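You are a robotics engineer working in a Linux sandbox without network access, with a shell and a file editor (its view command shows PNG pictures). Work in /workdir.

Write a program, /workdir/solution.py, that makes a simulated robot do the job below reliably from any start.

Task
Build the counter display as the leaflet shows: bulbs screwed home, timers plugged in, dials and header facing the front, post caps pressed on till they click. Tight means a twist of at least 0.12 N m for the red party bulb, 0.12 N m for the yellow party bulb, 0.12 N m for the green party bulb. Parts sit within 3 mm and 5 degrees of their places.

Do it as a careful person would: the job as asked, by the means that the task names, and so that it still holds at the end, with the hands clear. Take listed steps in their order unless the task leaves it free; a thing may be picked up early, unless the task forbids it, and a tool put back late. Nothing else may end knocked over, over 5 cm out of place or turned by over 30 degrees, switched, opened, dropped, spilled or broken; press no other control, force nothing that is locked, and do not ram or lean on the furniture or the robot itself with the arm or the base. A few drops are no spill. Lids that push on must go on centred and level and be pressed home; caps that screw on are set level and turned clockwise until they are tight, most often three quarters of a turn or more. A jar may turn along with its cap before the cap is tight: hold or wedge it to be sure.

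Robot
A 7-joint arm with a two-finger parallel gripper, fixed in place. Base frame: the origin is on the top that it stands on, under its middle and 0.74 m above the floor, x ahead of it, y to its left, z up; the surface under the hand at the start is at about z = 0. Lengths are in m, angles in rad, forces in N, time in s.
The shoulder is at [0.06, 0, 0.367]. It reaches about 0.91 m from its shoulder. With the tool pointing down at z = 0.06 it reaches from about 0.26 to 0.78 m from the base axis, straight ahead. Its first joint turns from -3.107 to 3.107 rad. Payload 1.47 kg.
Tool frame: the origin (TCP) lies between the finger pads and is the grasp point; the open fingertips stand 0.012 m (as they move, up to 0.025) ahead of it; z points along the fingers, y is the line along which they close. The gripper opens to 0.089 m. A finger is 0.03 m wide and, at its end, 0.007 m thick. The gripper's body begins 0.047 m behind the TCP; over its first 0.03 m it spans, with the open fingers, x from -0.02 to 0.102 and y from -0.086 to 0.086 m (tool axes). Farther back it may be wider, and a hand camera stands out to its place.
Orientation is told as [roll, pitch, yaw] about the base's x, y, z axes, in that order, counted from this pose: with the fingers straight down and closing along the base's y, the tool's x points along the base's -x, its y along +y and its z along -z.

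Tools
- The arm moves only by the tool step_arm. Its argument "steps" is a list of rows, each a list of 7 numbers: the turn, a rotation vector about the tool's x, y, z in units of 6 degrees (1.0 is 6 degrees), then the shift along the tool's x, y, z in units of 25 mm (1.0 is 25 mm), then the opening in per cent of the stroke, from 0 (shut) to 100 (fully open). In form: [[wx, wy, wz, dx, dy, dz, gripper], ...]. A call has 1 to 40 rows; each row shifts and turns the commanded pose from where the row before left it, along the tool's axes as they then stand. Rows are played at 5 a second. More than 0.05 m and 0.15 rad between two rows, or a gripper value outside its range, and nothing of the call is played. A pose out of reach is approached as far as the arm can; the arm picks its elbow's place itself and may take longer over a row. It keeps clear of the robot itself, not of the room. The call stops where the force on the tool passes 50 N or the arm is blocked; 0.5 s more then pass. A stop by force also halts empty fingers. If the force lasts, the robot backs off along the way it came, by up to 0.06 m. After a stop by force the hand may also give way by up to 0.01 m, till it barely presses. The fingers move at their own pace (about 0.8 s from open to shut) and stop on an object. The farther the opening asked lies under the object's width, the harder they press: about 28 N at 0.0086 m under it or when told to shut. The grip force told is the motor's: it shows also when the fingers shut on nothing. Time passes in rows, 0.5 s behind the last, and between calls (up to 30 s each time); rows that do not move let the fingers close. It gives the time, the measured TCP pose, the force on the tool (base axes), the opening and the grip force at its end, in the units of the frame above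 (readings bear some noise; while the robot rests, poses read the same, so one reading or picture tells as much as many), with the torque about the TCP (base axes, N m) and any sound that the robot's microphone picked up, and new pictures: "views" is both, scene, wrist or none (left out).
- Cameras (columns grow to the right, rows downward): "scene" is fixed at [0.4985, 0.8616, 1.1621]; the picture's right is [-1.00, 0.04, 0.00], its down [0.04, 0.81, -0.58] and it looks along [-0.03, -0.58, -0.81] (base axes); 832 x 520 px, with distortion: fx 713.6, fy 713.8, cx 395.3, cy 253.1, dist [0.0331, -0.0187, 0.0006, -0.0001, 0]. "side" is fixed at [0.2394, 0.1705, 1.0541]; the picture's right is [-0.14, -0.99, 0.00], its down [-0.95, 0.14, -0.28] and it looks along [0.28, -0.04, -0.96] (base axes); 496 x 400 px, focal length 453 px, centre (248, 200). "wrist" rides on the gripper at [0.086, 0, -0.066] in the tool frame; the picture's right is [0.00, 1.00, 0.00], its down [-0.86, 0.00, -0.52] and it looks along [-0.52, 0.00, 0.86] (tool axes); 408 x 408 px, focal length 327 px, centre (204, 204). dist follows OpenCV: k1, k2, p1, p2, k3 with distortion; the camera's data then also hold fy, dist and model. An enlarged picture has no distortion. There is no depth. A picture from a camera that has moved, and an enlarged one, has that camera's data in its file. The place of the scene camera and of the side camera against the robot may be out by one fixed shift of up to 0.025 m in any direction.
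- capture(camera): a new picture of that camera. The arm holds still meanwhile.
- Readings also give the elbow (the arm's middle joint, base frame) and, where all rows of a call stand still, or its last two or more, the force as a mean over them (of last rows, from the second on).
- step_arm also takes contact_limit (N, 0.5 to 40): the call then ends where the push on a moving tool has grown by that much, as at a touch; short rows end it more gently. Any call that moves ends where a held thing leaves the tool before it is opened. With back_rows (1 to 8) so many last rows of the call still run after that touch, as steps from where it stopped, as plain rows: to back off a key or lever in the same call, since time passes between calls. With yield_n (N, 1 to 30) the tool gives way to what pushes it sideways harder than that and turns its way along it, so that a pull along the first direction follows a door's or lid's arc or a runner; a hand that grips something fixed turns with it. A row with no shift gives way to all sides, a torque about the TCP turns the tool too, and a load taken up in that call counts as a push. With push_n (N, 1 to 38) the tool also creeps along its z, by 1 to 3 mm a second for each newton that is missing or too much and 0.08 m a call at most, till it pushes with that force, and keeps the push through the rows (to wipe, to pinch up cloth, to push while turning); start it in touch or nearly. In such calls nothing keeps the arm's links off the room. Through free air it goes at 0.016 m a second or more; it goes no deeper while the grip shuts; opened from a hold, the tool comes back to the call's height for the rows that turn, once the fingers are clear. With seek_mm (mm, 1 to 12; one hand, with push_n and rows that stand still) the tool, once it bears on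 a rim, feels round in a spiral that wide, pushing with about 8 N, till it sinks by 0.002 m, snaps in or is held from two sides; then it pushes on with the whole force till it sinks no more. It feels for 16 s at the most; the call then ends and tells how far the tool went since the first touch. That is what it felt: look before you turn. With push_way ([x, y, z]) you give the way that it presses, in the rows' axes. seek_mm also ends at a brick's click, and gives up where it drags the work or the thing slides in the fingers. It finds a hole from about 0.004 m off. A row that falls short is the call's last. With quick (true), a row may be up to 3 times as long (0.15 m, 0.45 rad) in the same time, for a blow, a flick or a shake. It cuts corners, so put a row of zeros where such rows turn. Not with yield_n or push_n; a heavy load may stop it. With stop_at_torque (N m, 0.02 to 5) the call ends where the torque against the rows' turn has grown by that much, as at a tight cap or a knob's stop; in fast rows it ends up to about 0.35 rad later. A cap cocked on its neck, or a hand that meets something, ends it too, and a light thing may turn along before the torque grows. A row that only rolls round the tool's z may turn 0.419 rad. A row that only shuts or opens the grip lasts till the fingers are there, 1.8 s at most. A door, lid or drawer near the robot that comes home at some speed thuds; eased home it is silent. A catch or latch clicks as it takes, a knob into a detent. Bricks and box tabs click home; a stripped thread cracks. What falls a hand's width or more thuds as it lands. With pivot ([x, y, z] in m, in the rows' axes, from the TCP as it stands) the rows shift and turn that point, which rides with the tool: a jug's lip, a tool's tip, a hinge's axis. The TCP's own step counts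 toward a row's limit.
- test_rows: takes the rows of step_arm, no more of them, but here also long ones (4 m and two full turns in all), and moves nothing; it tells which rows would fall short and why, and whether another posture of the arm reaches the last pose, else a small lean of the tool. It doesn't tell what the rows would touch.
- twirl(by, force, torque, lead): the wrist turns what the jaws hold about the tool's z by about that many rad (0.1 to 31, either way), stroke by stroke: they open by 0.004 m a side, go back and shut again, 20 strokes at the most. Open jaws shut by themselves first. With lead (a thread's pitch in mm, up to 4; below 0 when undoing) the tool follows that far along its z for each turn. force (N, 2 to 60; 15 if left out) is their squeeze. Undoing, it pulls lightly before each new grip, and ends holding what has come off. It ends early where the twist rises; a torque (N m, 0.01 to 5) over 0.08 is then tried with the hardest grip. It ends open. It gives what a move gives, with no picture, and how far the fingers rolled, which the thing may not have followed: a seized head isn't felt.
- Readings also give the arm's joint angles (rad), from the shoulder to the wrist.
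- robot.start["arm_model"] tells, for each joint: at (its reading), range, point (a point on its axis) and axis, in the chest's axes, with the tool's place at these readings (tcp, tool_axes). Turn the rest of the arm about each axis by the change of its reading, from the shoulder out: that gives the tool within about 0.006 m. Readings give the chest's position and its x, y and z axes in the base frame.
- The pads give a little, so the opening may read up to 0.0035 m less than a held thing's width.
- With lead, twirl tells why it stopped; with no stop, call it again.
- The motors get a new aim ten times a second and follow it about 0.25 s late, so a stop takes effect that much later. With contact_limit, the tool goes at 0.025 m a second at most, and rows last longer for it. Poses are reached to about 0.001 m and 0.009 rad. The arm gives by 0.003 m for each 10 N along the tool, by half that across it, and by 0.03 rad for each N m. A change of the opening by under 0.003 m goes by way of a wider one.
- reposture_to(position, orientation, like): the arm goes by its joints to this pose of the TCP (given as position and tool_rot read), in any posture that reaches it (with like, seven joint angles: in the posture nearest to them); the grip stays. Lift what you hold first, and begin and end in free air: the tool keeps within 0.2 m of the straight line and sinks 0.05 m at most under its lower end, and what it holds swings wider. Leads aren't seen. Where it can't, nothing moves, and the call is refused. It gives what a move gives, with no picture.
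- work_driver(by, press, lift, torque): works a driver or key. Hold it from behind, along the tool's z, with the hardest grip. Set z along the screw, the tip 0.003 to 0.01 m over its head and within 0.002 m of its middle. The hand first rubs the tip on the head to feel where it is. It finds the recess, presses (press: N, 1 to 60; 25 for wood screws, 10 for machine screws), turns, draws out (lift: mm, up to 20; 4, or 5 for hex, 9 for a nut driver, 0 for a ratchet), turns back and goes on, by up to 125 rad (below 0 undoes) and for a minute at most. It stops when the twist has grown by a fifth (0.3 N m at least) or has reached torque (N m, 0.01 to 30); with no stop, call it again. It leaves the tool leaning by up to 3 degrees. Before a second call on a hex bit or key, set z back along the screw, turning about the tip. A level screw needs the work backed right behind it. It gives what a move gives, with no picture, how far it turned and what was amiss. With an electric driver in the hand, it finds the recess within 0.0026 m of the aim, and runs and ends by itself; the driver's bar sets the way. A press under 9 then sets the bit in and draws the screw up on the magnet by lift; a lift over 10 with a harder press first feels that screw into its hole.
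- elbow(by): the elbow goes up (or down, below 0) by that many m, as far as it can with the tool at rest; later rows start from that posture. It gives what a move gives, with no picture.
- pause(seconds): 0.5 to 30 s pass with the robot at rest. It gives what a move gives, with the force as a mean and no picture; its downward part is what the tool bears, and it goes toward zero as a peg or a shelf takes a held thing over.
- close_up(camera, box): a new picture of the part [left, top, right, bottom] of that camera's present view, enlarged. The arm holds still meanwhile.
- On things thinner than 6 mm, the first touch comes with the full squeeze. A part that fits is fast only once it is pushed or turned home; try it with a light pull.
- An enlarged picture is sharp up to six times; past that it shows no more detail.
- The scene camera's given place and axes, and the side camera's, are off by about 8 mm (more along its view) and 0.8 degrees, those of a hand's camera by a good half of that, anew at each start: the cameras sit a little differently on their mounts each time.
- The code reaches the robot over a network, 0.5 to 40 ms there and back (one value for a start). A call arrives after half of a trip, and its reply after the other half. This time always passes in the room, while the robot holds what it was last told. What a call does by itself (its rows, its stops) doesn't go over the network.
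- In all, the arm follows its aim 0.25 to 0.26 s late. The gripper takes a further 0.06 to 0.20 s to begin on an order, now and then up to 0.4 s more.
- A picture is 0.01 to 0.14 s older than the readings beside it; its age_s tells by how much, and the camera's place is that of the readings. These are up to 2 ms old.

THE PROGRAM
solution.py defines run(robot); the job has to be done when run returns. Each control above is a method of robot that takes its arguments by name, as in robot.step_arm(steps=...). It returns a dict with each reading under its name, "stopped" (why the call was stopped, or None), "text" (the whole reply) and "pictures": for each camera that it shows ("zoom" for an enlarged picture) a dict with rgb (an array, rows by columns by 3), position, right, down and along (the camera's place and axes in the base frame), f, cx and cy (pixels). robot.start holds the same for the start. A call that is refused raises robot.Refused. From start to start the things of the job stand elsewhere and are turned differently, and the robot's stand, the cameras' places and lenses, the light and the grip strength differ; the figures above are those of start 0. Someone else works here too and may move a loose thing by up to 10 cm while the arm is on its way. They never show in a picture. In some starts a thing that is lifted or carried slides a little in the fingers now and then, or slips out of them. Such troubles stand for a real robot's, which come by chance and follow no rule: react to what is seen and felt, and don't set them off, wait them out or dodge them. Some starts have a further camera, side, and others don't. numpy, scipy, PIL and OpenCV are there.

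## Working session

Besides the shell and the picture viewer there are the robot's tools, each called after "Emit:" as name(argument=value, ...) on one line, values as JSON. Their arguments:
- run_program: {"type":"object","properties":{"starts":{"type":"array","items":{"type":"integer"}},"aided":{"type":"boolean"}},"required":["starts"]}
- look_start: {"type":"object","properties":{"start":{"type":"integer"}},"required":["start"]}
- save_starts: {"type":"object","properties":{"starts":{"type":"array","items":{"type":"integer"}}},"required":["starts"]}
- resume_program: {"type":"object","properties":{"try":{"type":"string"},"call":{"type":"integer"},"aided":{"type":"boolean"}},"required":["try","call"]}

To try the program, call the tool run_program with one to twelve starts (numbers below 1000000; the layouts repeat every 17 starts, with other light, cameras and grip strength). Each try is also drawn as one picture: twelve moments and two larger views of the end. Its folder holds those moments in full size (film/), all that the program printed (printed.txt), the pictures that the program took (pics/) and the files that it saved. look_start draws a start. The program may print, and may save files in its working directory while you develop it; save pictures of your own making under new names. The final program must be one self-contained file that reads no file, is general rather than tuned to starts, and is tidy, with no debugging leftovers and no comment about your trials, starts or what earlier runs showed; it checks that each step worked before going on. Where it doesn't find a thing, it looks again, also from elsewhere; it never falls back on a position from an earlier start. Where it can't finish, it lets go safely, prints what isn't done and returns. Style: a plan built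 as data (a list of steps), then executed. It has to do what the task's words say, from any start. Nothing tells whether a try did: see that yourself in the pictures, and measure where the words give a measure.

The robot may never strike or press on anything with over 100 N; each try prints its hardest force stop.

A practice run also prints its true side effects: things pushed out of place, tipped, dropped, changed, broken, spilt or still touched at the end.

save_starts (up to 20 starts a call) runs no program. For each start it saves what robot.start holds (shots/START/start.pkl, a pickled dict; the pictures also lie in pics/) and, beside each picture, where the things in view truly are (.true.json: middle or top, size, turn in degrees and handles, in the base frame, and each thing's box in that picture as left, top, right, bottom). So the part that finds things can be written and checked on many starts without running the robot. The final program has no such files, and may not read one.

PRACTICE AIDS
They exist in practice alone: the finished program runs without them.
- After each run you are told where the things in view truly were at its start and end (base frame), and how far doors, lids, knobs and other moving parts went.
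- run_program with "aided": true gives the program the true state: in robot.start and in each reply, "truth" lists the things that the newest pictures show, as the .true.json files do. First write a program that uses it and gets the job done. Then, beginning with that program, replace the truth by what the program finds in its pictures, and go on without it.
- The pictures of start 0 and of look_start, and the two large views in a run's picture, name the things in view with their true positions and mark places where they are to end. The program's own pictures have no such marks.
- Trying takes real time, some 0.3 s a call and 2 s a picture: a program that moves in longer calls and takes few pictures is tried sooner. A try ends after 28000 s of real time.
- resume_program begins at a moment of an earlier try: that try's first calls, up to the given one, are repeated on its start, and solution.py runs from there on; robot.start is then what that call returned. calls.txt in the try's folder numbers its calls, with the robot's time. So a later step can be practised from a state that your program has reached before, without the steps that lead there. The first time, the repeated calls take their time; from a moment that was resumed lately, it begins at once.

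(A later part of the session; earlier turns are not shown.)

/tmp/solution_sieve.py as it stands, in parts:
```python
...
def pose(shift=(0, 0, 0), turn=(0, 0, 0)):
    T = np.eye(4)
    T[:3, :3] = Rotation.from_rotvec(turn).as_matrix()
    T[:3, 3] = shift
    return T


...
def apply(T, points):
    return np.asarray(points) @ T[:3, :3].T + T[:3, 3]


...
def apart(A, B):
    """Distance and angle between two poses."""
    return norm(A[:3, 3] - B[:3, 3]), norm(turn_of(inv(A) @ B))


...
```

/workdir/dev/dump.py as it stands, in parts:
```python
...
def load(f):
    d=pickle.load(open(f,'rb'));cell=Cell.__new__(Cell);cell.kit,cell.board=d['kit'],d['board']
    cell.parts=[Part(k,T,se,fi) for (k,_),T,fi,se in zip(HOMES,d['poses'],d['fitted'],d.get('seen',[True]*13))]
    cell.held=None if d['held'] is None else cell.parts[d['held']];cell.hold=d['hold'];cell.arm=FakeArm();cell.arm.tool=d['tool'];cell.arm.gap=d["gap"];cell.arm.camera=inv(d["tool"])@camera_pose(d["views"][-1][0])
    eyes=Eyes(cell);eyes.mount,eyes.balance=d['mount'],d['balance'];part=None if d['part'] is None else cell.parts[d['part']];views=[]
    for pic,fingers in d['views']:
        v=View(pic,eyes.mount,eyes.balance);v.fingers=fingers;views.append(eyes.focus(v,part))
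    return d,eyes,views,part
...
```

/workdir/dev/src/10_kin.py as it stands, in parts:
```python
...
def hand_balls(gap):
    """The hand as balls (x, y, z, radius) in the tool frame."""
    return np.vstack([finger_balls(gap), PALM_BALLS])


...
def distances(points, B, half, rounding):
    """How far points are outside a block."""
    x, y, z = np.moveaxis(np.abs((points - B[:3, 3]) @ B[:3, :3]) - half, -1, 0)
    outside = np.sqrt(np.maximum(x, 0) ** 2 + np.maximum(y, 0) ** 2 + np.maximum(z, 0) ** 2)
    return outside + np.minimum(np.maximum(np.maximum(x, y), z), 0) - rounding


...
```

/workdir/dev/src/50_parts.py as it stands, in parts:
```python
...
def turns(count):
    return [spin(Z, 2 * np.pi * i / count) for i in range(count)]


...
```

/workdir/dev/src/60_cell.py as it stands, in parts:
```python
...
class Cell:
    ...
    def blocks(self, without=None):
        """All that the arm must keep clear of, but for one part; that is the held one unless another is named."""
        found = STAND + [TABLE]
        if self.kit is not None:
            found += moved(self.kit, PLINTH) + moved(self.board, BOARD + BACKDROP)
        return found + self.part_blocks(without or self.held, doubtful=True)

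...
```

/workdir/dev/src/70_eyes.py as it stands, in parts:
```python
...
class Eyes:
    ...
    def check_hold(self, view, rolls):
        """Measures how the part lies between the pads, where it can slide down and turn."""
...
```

View /tmp/m.png

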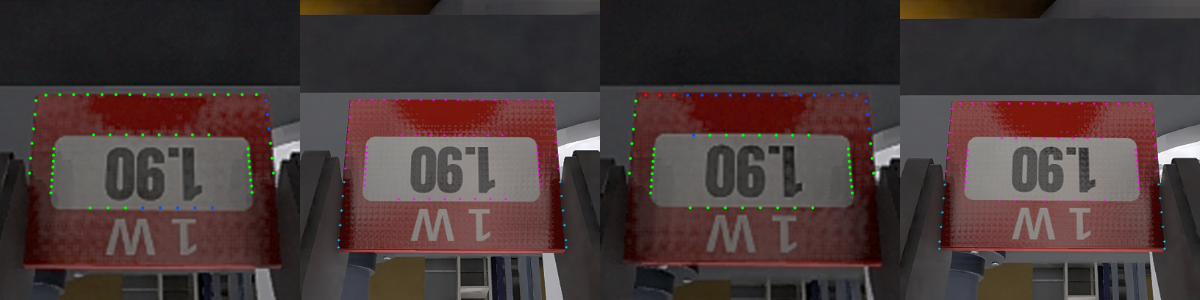

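```bash
cd /workdir/dev; cat > t_tmp.py <<'E'
from dump import *
for n,z in ((250,.0521),(275,.0503),(419,.0508)):
    d,eyes,views,part=load('/workdir/runs/031_start65/d%04d_hold5.pkl'%n);cell=eyes.cell;eyes.view=lambda box=None:views[-1];eyes.check_hold(views[0],(0,))
    K=cell.kit;hold=cell.hold;T=min((K@pose((-.072,-.066,z))@q@inv(hold) for q in turns(2)),key=lambda T:apart(T,d['tool'])[1])
    print('tool in kit',1000*(inv(K)@T)[:3,3],'z',(inv(K)@T)[:3,2],'x',(inv(K)@T)[:3,0])
    B=hand_balls(.05);P=apply(T,B[:,:3]);out=[]
    for j,piece in enumerate(cell.blocks()):
        g=distances(P,*piece)-B[:,3];i=g.argmin();out.append((g[i],B[i],apply(inv(K),piece[0][:3,3]),apply(inv(T),piece[0][:3,3]),piece[2]))
    for g,b,c,ct,r in sorted(out,key=lambda o:o[0])[:3]: print('  gap %.1f'%(1000*g),'ball',1000*b,'block at',1000*c,'in tool',1000*ct,r)
E
python t_tmp.py; grep -n -E 'choose|touch' <(sed -n '/== slot in the yellow/,/== stand up the left/p' ../runs/031_start65/printed.txt) | cut -c1-130; ls ../runs/031_start65/film | head -20
```

```text
tool in kit [-71.78 -54.35  94.72] z [-0.   -0.54 -0.84] x [-0.    0.84 -0.54]
  gap 9.6 ball [ 11.   -8.4 -57.   10. ] block at [-72.39   4.91 100.24] in tool [ 46.76  -0.6  -36.83] 0.0222
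  gap 11.6 ball [  3.   -35.5   10.62   3.5 ] block at [-148.32  -22.28   73.47] in tool [ 38.57 -76.48   0.54] 0.005
  gap 14.9 ball [  4.    50.   -38.38  11.  ] block at [ -0.21   5.3  100.35] in tool [ 46.93  71.57 -37.25] 0.0222
tool in kit [-72.   -56.28  94.42] z [-0.   -0.53 -0.85] x [-0.    0.85 -0.53]
  gap 11.0 ball [ 11.   -8.4 -57.   10. ] block at [-72.39   4.91 100.24] in tool [ 48.67  -0.32 -37.53] 0.0222
  gap 11.4 ball [  3.   -35.5   10.62   3.5 ] block at [-148.32  -22.28   73.47] in tool [ 40.17 -76.19  -0.21] 0.005
  gap 15.3 ball [  3.   -35.5    3.62   3.5 ] block at [-148.38  -40.38   89.86] in tool [ 16.12 -76.34  -4.43] 0.004
tool in kit [-72.21 -57.5   91.87] z [ 0.   -0.53 -0.85] x [ 0.    0.85 -0.53]
  gap 9.9 ball [ 11.   -8.4 -57.   10. ] block at [-72.39   4.91 100.24] in tool [ 48.64  -0.17 -39.99] 0.0222
  gap 11.2 ball [  3.   -35.5   10.62   3.5 ] block at [-148.32  -22.28   73.47] in tool [ 39.58 -76.12  -2.97] 0.005
  gap 15.3 ball [  3.   -35.5    3.62   3.5 ] block at [-148.38  -40.38   89.86] in tool [ 15.56 -76.17  -7.37] 0.004
3: choose 438 lean 22 seat 20 roll 0 w 50 
6:  touch 449 foot [ -0.7 -67.1  41.5] goal [ -0.  -66.   37.2] F [-1.3 -0.8  1.1]
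12: choose 463 lean 19 seat 20 roll 0 w 50 
00_0s.png
01_32s.png
02_102s.png
03_145s.png
04_204s.png
05_291s.png
06_456s.png
07_637s.png
08_794s.png
09_939s.png
10_1175s.png
11_1307s.png
```

```bash
cd /workdir; ls dev dev/src; wc -l dev/src/*.py; cat dev/src/00_head.py dev/src/10_kin.py
```

```text
dev:
aid.py
bak
brief.py
build.sh
dump.py
e1.py
e10.py
e2.py
e20.py
e3.py
e4.py
e5.py
e6.py
e7.py
e8.py
e9.py
ed.py
exp_drop.py
exp_edge.py
exp_face.py
exp_hand.py
exp_slot.py
kin0.py
lib0.py
mont.py
plan_test.py
plan_test2.py
shapefit.py
show.py
spots.py
src
src_v1
src_v3a
t_bias.py
t_bulb.py
t_cam.py
t_cap.py
t_clutter.py
t_diag.py
t_hand.py
t_list.py
t_pic.py
t_prof.py
t_prof2.py
t_reg.py
t_show.py
t_show2.py
t_sieve.py
t_study.py
t_tmp.py
t_true.py
t_way.py
t_way2.py
t_way3.py
t_why.py
util.py
vis0.py
zoom.py

dev/src:
00_head.py
10_kin.py
20_arm.py
30_vision.py
40_kit.py
50_parts.py
60_cell.py
70_eyes.py
80_build.py
90_main.py
    94 dev/src/00_head.py
   166 dev/src/10_kin.py
   113 dev/src/20_arm.py
   280 dev/src/30_vision.py
   108 dev/src/40_kit.py
   376 dev/src/50_parts.py
   181 dev/src/60_cell.py
   477 dev/src/70_eyes.py
   419 dev/src/80_build.py
    48 dev/src/90_main.py
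  2262 total
"""Builds the counter display: bulbs, timers, tickets, posts, header and caps.

The kit frame has its origin on the table under the plinth's middle, x to the right as seen from the front,
y to the back and z up.  Poses are 4 x 4 matrices; lengths are in m, angles in rad, forces in N.
"""
import contextlib
import itertools
from dataclasses import dataclass, replace

import cv2
import numpy as np
from numpy.linalg import inv, norm
from scipy.ndimage import gaussian_filter1d
from scipy.spatial.transform import Rotation

DEG = np.pi / 180
X, Y, Z = np.eye(3)


class Trouble(Exception):
    """A step did not work out; it may be tried again."""


class Lost(Trouble):
    """The part has left the fingers."""


# ---------------------------------------------------------------- poses

def pose(shift=(0, 0, 0), turn=(0, 0, 0)):
    T = np.eye(4)
    T[:3, :3] = Rotation.from_rotvec(turn).as_matrix()
    T[:3, 3] = shift
    return T


def spin(axis, angle):
    return pose(turn=np.multiply(axis, angle))


def turn_of(T):
    return Rotation.from_matrix(T[..., :3, :3]).as_rotvec()


def apply(T, points):
    return np.asarray(points) @ T[:3, :3].T + T[:3, 3]


def unit(v):
    return v / np.maximum(norm(v, axis=-1, keepdims=True), 1e-12)


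def raised(T, height):
    return pose(height * Z) @ T


def between(A, B, share):
    T = A @ pose(turn=share * turn_of(inv(A) @ B))
    T[:3, 3] = A[:3, 3] + share * (B[:3, 3] - A[:3, 3])
    return T


def apart(A, B):
    """Distance and angle between two poses."""
    return norm(A[:3, 3] - B[:3, 3]), norm(turn_of(inv(A) @ B))


def is_near(A, B, distance, angle):
    return np.less(apart(A, B), (distance, angle)).all()


def tilt_of(T):
    return np.arccos(np.clip(T[..., 2, 2], -1, 1))


def azimuth(v):
    return np.arctan2(v[1], v[0])


def wrap(angle):
    return (angle + np.pi) % (2 * np.pi) - np.pi


DOWN = spin(Y, np.pi)


def hand_pose(at, side, lean=0.0):
    """Fingers down at a point, the camera towards the azimuth `side`.

    A positive lean turns the hand about its closing line so that the camera rises.
    """
    return pose(at, (side + np.pi) * Z) @ DOWN @ spin(Y, lean)


# ---------------------------------------------------------------- the robot's body and what it must keep clear of

STROKE = 0.089
CAMERA_IN_TOOL = pose((0.0863, 0, -0.0668)) @ spin(Y, -31.12 * DEG) @ spin(Z, np.pi / 2)


def tip_reach(gap):
    """How far the fingertips stand ahead of the tool's origin at this opening."""
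    return np.sqrt(0.055 ** 2 - (gap / 2 - 0.009) ** 2) - 0.030


def grid(xs, ys, zs, radius):
    return [(*centre, radius) for centre in itertools.product(xs, ys, zs)]


def finger_balls(gap):
    """The pads, the ribs on their backs, the two pivots and the knuckle of either finger."""
    tip, half = tip_reach(gap), gap / 2
    knuckle = np.arcsin((half - 0.009) / 0.055) + 27 * DEG
    parts = (((-0.012, -0.004, 0.004, 0.012), half + 0.004, tip - np.arange(0.004, 0.04, 0.007), 0.004),
             ((-0.003, 0.003), half + 0.0105, tip - np.arange(0.012, 0.04, 0.007), 0.0035),
             ((-0.007, 0.007), half + 0.011, [tip - 0.046], 0.009),
             ((-0.004, 0.004), half + 0.025, [tip - 0.061], 0.011),
             ((-0.002, 0.002), 0.035 + 0.048 * np.sin(knuckle), [0.048 * np.cos(knuckle) - 0.091], 0.009),
             ((0,), 0.035 + 0.03 * np.sin(knuckle + 0.1), [0.03 * np.cos(knuckle + 0.1) - 0.091], 0.011))
    return np.array([ball for xs, out, zs, radius in parts for ball in grid(xs, (-out, out), zs, radius)])


PALM_BALLS = np.array(
    grid((-0.011, 0.011), np.linspace(-0.042, 0.042, 6), (-0.057,), 0.010)
    + grid((0,), (-0.03, 0, 0.03), (-0.075,), 0.025)
    + grid((0,), (-0.025, 0, 0.025), (-0.095, -0.122), 0.033)
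    + grid((-0.040,), (-0.008, 0.008), (-0.085, -0.105), 0.019)
    + [(0.093, 0, -0.079, 0.022), (0.072, 0, -0.102, 0.010), (0.056, 0, -0.114, 0.010), (0, -0.05, -0.15, 0.014),
       (0, 0, -0.160, 0.045), (0, 0, -0.200, 0.047), (0, 0, -0.247, 0.055)])


def hand_balls(gap):
    """The hand as balls (x, y, z, radius) in the tool frame."""
    return np.vstack([finger_balls(gap), PALM_BALLS])


def finger_blocks(gap):
    """The fingers as they hide things from the hand camera."""
    tip = tip_reach(gap)
    return [block((0, side * (gap / 2 + out), tip - back), half) for side in (-1, 1) for out, back, half in (
        (0.004, 0.020, (0.0165, 0.0045, 0.021)), (0.012, 0.040, (0.012, 0.009, 0.017)),
        (0.030, 0.070, (0.018, 0.026, 0.020)))]


def block(centre, half, rounding=0.0):
    """A box with rounded edges; `half` does not include the rounding."""
    return pose(centre), np.array(half, float), rounding


def moved(T, blocks):
    return [(T @ B, half, rounding) for B, half, rounding in blocks]


def distances(points, B, half, rounding):
    """How far points are outside a block."""
    x, y, z = np.moveaxis(np.abs((points - B[:3, 3]) @ B[:3, :3]) - half, -1, 0)
    outside = np.sqrt(np.maximum(x, 0) ** 2 + np.maximum(y, 0) ** 2 + np.maximum(z, 0) ** 2)
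    return outside + np.minimum(np.maximum(np.maximum(x, y), z), 0) - rounding


def clearance(centres, radii, blocks):
    """The least gap to the blocks for each of n sets of balls (n, k, 3)."""
    least = np.ones(len(centres))
    if len(centres):
        middles = centres.mean(0)
        spans = norm(centres - middles, axis=2).max(0) + radii
        bounds = [(distances(middles, *piece) - spans, piece) for piece in blocks]
        for bound, piece in sorted(bounds, key=lambda pair: pair[0].min()):
            near = bound < least.max()
            if near.any():
                least = np.minimum(least, (distances(centres[:, near], *piece) - radii[near]).min(1))
    return least


def carried(poses, balls):
    return balls[:, :3] @ poses[:, :3, :3].transpose(0, 2, 1) + poses[:, None, :3, 3]


TABLE = block((0, 0, -0.1), (2, 2, 0.1))
STAND = [block((0, 0.047, 0.085), (0.14, 0.173, 0.015)), block((-0.11, 0.175, 0.7), (0, 0, 0.6), 0.04),
         block((0.06, 0, 0.23), (0, 0, 0.13), 0.06)]


class Chain:
    """Kinematics of the arm, for many postures at a time."""

    def __init__(self, start):
        model, chest = start['arm_model'], np.array(start['chest position'])
        self.at = np.array(model['at'])
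        self.low, self.high = np.array(model['range']).T
        self.points = np.array(model['point']) + chest
        self.axes = unit(np.array(model['axis']))
        self.tool = np.eye(4)
        self.tool[:3, :3] = Rotation.from_matrix(np.array(model['tool_axes']).T).as_matrix()
        self.tool[:3, 3] = np.array(model['tcp']) + chest
        self.shoulder = self.points[1]

    def forward(self, q):
        """Tool poses, and a point on each joint's axis with its direction."""
        T = np.tile(np.eye(4), (len(q), 1, 1))
        points, axes = np.zeros((2, len(q), 7, 3))
        for i, (point, axis) in enumerate(zip(self.points, self.axes)):
            points[:, i] = T[:, :3, :3] @ point + T[:, :3, 3]
            axes[:, i] = T[:, :3, :3] @ axis
            K, angle = np.cross(np.eye(3), axis), (q[:, i] - self.at[i])[:, None, None]
            T[:, :3, :3] = T[:, :3, :3] @ (np.eye(3) + np.sin(angle) * K + (1 - np.cos(angle)) * (K @ K))
            T[:, :3, 3] = points[:, i] - T[:, :3, :3] @ point
        return T @ self.tool, points, axes

    def solve(self, goals, q=None):
        """Postures for the goal poses with the elbow up, or else near the given ones; and which were reached.

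        The elbow may be folded a little past its end: in a straight move the arm makes up for that by swinging it out.
        """
        fresh = q is None
        if fresh:
            q = np.tile((0, 0, 0, 2.0, 0, 1.1, 0), (len(goals), 1))
            wrists = goals[:, :3, 3] - 0.27 * goals[:, :3, 2] - self.shoulder
            q[:, 0] = np.arctan2(wrists[:, 1], wrists[:, 0])
            across = self.forward(q)[0][:, :3, :3].transpose(0, 2, 1) @ goals[:, :3, 0, None]
            q[:, 6] = np.arctan2(across[:, 1, 0], across[:, 0, 0])
        q = np.array(q, float)
        for step in range(30):
            easing = fresh and step < 15
            T, points, axes = self.forward(q)
            turn = Rotation.from_matrix(goals[:, :3, :3] @ T[:, :3, :3].transpose(0, 2, 1)).as_rotvec()
            error = np.hstack([goals[:, :3, 3] - T[:, :3, 3], 0.3 * turn])
            reached = norm(error, axis=1) < 1e-4
            if reached.all() and not easing:
                break
            J = np.concatenate([np.cross(axes, T[:, None, :3, 3] - points), 0.3 * axes], axis=2).transpose(0, 2, 1)
            wish = -easing * q * (0, 0, 0.3, 0, 0.1, 0, 0)
            rest = np.linalg.solve(J @ J.transpose(0, 2, 1) + 1e-4 * np.eye(6), error[..., None] - J @ wish[..., None])
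            change = wish + (J.transpose(0, 2, 1) @ rest)[..., 0]
            q += change / np.maximum(np.abs(change).max(1, keepdims=True) / 0.4, 1)
            q[:, :6] = np.clip(q[:, :6], self.low[:6], self.high[:6] + (0, 0, 0, 0.06, 0, 0))
            if fresh:
                q[:, 4] = np.clip(q[:, 4], -1.5, 1.5)
            if easing:
                q[:, 6] = wrap(q[:, 6])
        return q, reached & (np.abs(q[:, 6]) < self.high[6])

    def body(self, q, balls):
        """Centres and radii of the balls that stand for the forearm and for what the tool carries."""
        T, points, axes = self.forward(q)
        forearm = points[:, 5, None] - axes[:, 4, None] * np.arange(0, 0.31, 0.06)[:, None]
        centres = np.concatenate([forearm, points[:, 3, None], carried(T, balls)], axis=1)
        return centres, np.r_[np.full(7, 0.06), balls[:, 3]]

    def awkwardness(self, q):
        """Grows near the joints' ends, with the elbow or forearm turned out and with the arm or the wrist straight."""
        wrist = self.forward(q)[1][:, 5]
        span = norm(self.points[3] - self.shoulder) + norm(self.points[5] - self.points[3])
        stretch = np.maximum(norm(wrist - self.shoulder, axis=1) - span + 0.03, 0) / 0.03
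        folded = np.maximum(q[:, 3] - self.high[3] + 0.2, 0) / 0.2
        rolled = np.maximum(np.abs(q[:, 6]) - 0.8 * self.high[6], 0) / (0.2 * self.high[6])
        straight = np.maximum(0.25 - np.abs(q[:, 5]), 0) / 0.25
        return 2 * stretch ** 2 + folded ** 2 + 2 * rolled ** 2 + straight ** 2 + 0.2 * q[:, 2] ** 2 + 0.1 * q[:, 4] ** 2
```

```bash
cd /workdir; cat dev/src/20_arm.py dev/src/40_kit.py
```

```text
# ---------------------------------------------------------------- moving the arm

NO_LOAD = np.zeros((0, 4))


class Arm:
    """Drives the robot and keeps its latest readings."""

    def __init__(self, robot):
        self.robot = robot
        self.chain = Chain(robot.start)
        self.opening = STROKE
        self.load = NO_LOAD
        self.width = 0.0
        self.clicked = False
        self.camera, self.sightings = CAMERA_IN_TOOL, 0
        self.note(robot.start)

    def note(self, reply):
        turn = Rotation.from_euler('xyz', reply['tool_rot']).as_rotvec()
        self.tool = self.reading = pose(reply['position'], turn) @ DOWN
        self.q = np.array(reply['joint angles'])
        self.gap = reply['finger_gap']
        self.force = np.array(reply.get('mean force', reply['force']))
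        self.twist = reply['ft_torque'][2]
        self.stopped = reply['stopped']
        self.clicked |= any(sound in str(reply.get('heard')) for sound in ('snap', 'click'))
        if self.width and (self.gap < 0.55 * self.width or 'left the tool' in str(self.stopped)):
            raise Lost('the part has left the fingers')

    def balls(self):
        return np.vstack([hand_balls(max(self.gap, self.opening)), self.load])

    def rows(self, goals, pace=0.04, turn=0.13):
        """Rows that lead from the present pose through the goals, with at most `pace` and `turn` a row."""
        rows, here = [], self.tool
        for goal in goals:
            distance, angle = apart(here, goal)
            count, start = max(1, int(np.ceil(max(distance / pace, angle / turn)))), here
            for i in range(count):
                there = between(start, goal, (i + 1) / count)
                step, here = inv(here) @ there, there
                rows.append([*(turn_of(step) / (6 * DEG)).tolist(), *(step[:3, 3] / 0.025).tolist(), self.per_cent()])
        return rows

    def per_cent(self):
        return float(np.clip(100 * self.opening / STROKE, 0, 100))

    def still(self, count=1):
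        return [[0, 0, 0, 0, 0, 0, self.per_cent()]] * count

    def roll(self, angle, pace):
        """Rows that turn the hand about its own axis."""
        count = int(np.ceil(abs(angle) / pace))
        return [[0, 0, angle / count / (6 * DEG), 0, 0, 0, self.per_cent()]] * count

    def play(self, rows, **options):
        """Plays rows; True if they ran to their end."""
        for first in range(0, len(rows), 40):
            self.note(self.robot.step_arm(steps=rows[first:first + 40], **options))
            if self.stopped:
                return False
        return True

    def move(self, *goals, pace=0.04, turn=0.13, **options):
        return self.play(self.rows(goals, pace, turn), **options)

    def glide(self, *goals, pace=0.03):
        """A move through free air."""
        if not self.move(*goals, pace=pace):
            raise Trouble(f'the arm was stopped on its way: {self.stopped}')

    def can_reach(self, goal):
        text = self.robot.test_rows(steps=self.rows([goal], 4, 4))['text']
        return 'every row is in reach' in text or 'another posture of the arm reaches' in text

    def set_opening(self, opening):
        self.opening, self.width = opening, 0.0
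        self.play(self.still())

    def picture(self, box=None):
        """A picture of the hand camera.

        The camera's place on the hand is averaged over all pictures; with it, each gives the tool's pose more exactly
        than the readings do.
        """
        if box is not None:
            return self.robot.close_up(camera='wrist', box=box)['pictures']['zoom']
        picture = self.robot.capture(camera='wrist')['pictures']['wrist']
        self.sightings += 1
        self.camera = between(self.camera, inv(self.reading) @ camera_pose(picture), 1 / self.sightings)
        self.tool = camera_pose(picture) @ inv(self.camera)
        return picture

    def reposture(self, q):
        """Goes to a posture by the joints; False if the robot refuses to."""
        goal = self.chain.forward(q[None])[0][0]
        orientation = Rotation.from_matrix((goal @ DOWN)[:3, :3]).as_euler('xyz')
        try:
            self.note(self.robot.reposture_to(position=goal[:3, 3].tolist(), orientation=orientation.tolist(),
                                              like=q.tolist()))
        except self.robot.Refused:
            return False
        if self.stopped:
            raise Trouble(f'the arm was stopped on its way: {self.stopped}')
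        return True


def camera_pose(picture):
    axes = np.array([picture['right'], picture['down'], picture['along']]).T
    return pose(picture['position'], Rotation.from_matrix(axes).as_rotvec())


# ---------------------------------------------------------------- the plinth and the kit board, in the kit frame

BOARD_TOP, PLINTH_TOP = 0.009, 0.035
LAMPS = [np.array((x, 0.005, 0.0635)) for x in (-0.072, 0, 0.072)]
OUTLETS = [np.array((x, -0.022, 0.057)) for x in (-0.148, 0.148)]
SLOTS = [np.array((x, -0.066, 0.0442)) for x in (-0.072, 0, 0.072)]
SLEEVES = [np.array((x, 0.066, 0.070)) for x in (-0.12, 0.12)]


def standing(top, half_x, half_y, foot=0.0):
    return block((top[0], top[1], (top[2] + foot) / 2), (half_x, half_y, (top[2] - foot) / 2))


FITTINGS = ([standing(top, 0.013, 0.013) for top in LAMPS] + [standing(top, 0.03, 0.03) for top in OUTLETS]
            + [standing(top, 0.0286, 0.0051) for top in SLOTS] + [standing(top, 0.0123, 0.0123) for top in SLEEVES])
PLINTH = FITTINGS + [standing((0, 0, PLINTH_TOP), 0.18, 0.085, BOARD_TOP)]
TERRACES = [standing(top, 0.03, 0.03) for top in OUTLETS] + PLINTH[-1:]
BOARD = ([standing((0, 0.07, BOARD_TOP), 0.43, 0.165)]
         + [standing((0.245, y, 0.031), 0.013, 0.013) for y in (-0.02, 0.07, 0.16)]
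         + [standing((0.36, y + dy, 0.031), 0.024, 0.004) for y in (0.015, 0.145) for dy in (-0.03, 0.03)]
         + [standing((-0.325, y, 0.031), 0.013, 0.013) for y in (0.03, 0.13)]
         + [standing((-0.245, y, 0.017), 0.015, 0.005) for y in (0.045, 0.115, 0.185)]
         + [standing((-0.395, y, 0.029), 0.006, 0.015) for y in (0.02, 0.16)])
# Too low to be in the way: the roses round the lamp holders, and the board's label.
ROSES = [standing((*top[:2], 0.040), 0.021, 0.021) for top in LAMPS]
LABEL = [standing((0.366, -0.082, BOARD_TOP), 0.055, 0.008)]
# The leaflet, the wall, and room for whatever lies on the bench beyond the board's ends.
BACKDROP = [(pose((0, 0.335, 0.125), -32 * DEG * X), np.array((0.215, 0.012, 0.17)), 0.0),
            block((0, 0.66, 0.5), (2, 0.2, 0.6)), standing((0.67, 0.07, 0.06), 0.2, 0.2),
            standing((-0.68, 0.07, 0.08), 0.2, 0.2)]

PLINTH_RIMS = np.vstack(
    [frame(top, 0.03, 0.03, BRIGHT, 8) for top in OUTLETS]
    + [frame(top, 0.0286, 0.0051, BRIGHT, 5, 0.25) for top in SLOTS]
    + [frame(top, 0.0123, 0.0123, BRIGHT, 5, 0.25) for top in SLEEVES]
    + [ring(top, 0.015, BRIGHT, 24) for top in LAMPS]
    + [ring((*top[:2], 0.040), 0.022, BRIGHT, 20) for top in LAMPS]
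    + [frame((0, 0, PLINTH_TOP - 0.0005), 0.18, 0.085, -BRIGHT, 10, 0.05)])
PLINTH_HOLES = np.vstack([ring(top, 0.00745, -BRIGHT, 16) for top in LAMPS]
                         + [ring(top + x * X, 0.0029, -BRIGHT, 10) for top in OUTLETS for x in (-0.0095, 0.0095)])


def plinth_outline(eye):
    shape = np.vstack([skyline(PLINTH_RIMS, eye), PLINTH_HOLES])
    return shape[~screened(eye, shape[:, :3] + 0.001 * Z, FITTINGS)]


WHITE_SPOTS = np.array([top + (x, y, 0) for top in OUTLETS for x in (-0.02, 0.02) for y in (-0.02, 0, 0.02)]
                       + [top + (x, 0, -0.008) for top in LAMPS for x in (-0.01, 0.01)]
                       + [top - 0.012 * Z for top in SLEEVES for _ in range(2)])
BLUE_SPOTS = np.array([(x, y, PLINTH_TOP) for x, y in itertools.chain(
    itertools.product((-0.09, -0.045, 0, 0.045, 0.09), (-0.042, 0.05, 0.074)),
    itertools.product((-0.166, 0.166), (-0.072, 0.04, 0.072)))])
BOARD_SPOTS = np.array([(x, y, 0.02) for x, y in itertools.chain(
    itertools.product((-0.15, -0.075, 0, 0.075, 0.15), (-0.11, 0.11)),
    itertools.product((-0.205, 0.205), (-0.06, 0, 0.06)))])


def plinth_guesses(view, count=4):
    """The likeliest poses of the kit, judged by the plinth's blue top and white fittings."""
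    rgb = cv2.GaussianBlur(view.rgb, (0, 0), max(1.0, 0.003 * view.focal[0] / view.pose[2, 3]))
    blue = ramp((rgb[..., 2] - rgb[..., :2].max(-1)) / (rgb[..., 2] + 10), 0.06, 0.2)
    light = np.log(rgb.min(-1) + 5)
    white = ramp(light, *np.percentile(light, (35, 97)))
    span = np.arange(-0.9, 0.9, 0.008)
    places = np.stack(np.meshgrid(span, span, [0.0]), -1).reshape(-1, 3)
    around = np.array([(x, y, PLINTH_TOP) for x in (-0.05, 0, 0.05) for y in (-0.05, 0, 0.05)])
    blueness = view.look_up(blue, places[:, None] + around).mean(1)
    places = places[np.argsort(-blueness)[:min(1500, max(1, (blueness > 0.25).sum()))]]
    angles, scores = np.arange(0, 360, 4) * DEG, []
    for angle in angles:
        def mean(image, spots):
            return view.look_up(image, places[:, None] + apply(spin(Z, angle), spots)).mean(1)
        scores.append(mean(blue - 0.5 * white, BLUE_SPOTS) + mean(white - blue, WHITE_SPOTS) - mean(blue, BOARD_SPOTS))
    scores, guesses = np.array(scores), []
    for _ in range(count):
        i, j = np.unravel_index(scores.argmax(), scores.shape)
        guesses.append(pose(places[j], angles[i] * Z))
        scores[np.ix_(np.abs(wrap(angles - angles[i])) < 0.3, norm(places - places[j], axis=1) < 0.04)] = -9
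    return guesses


def find_plinth(view):
    """The kit's pose as one view shows it, or None."""
    fits = [fit_pose([view], plinth_outline, guess, (0.02, 0.02, 0.01), (0.01, 0.01, 0.1),
                     (0.007, 0.005, 0.003, 0.002, 0.001), slide=0.012) for guess in plinth_guesses(view)]
    found, result = max(fits, key=lambda pair: pair[1].count)
    if result.support < 0.35 or result.count < 80:
        return None
    level = view.on_level(view.project(apply(found, 0.05 * Z)), 0.05)
    return pose((*level[:2], 0), azimuth(found[:, 0]) * Z)


def calibrate(views, kit, mount, kit_spread, mount_spread, slide):
    """Refines the kit's pose and a camera's mount together, from pictures of the plinth."""
    terms = [(view, plinth_outline, lambda values, given=view.given:
              inv(given @ mount @ nudge(values[6:])) @ kit @ nudge(values)) for view in views]
    result = fit(terms, np.r_[kit_spread, mount_spread], (0.004, 0.003, 0.002, 0.001, 0.0006, 0.0006), slide)
    return kit @ nudge(result.values), mount @ nudge(result.values[6:]), result


def white_balance(view, kit):
    """Gains that turn the outlets' tops a neutral white."""
    spots = apply(kit, WHITE_SPOTS[:12])
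    white = np.median(view.colours(view.project(spots[view.sees(spots)])), axis=0)
    return white.mean() / white
```

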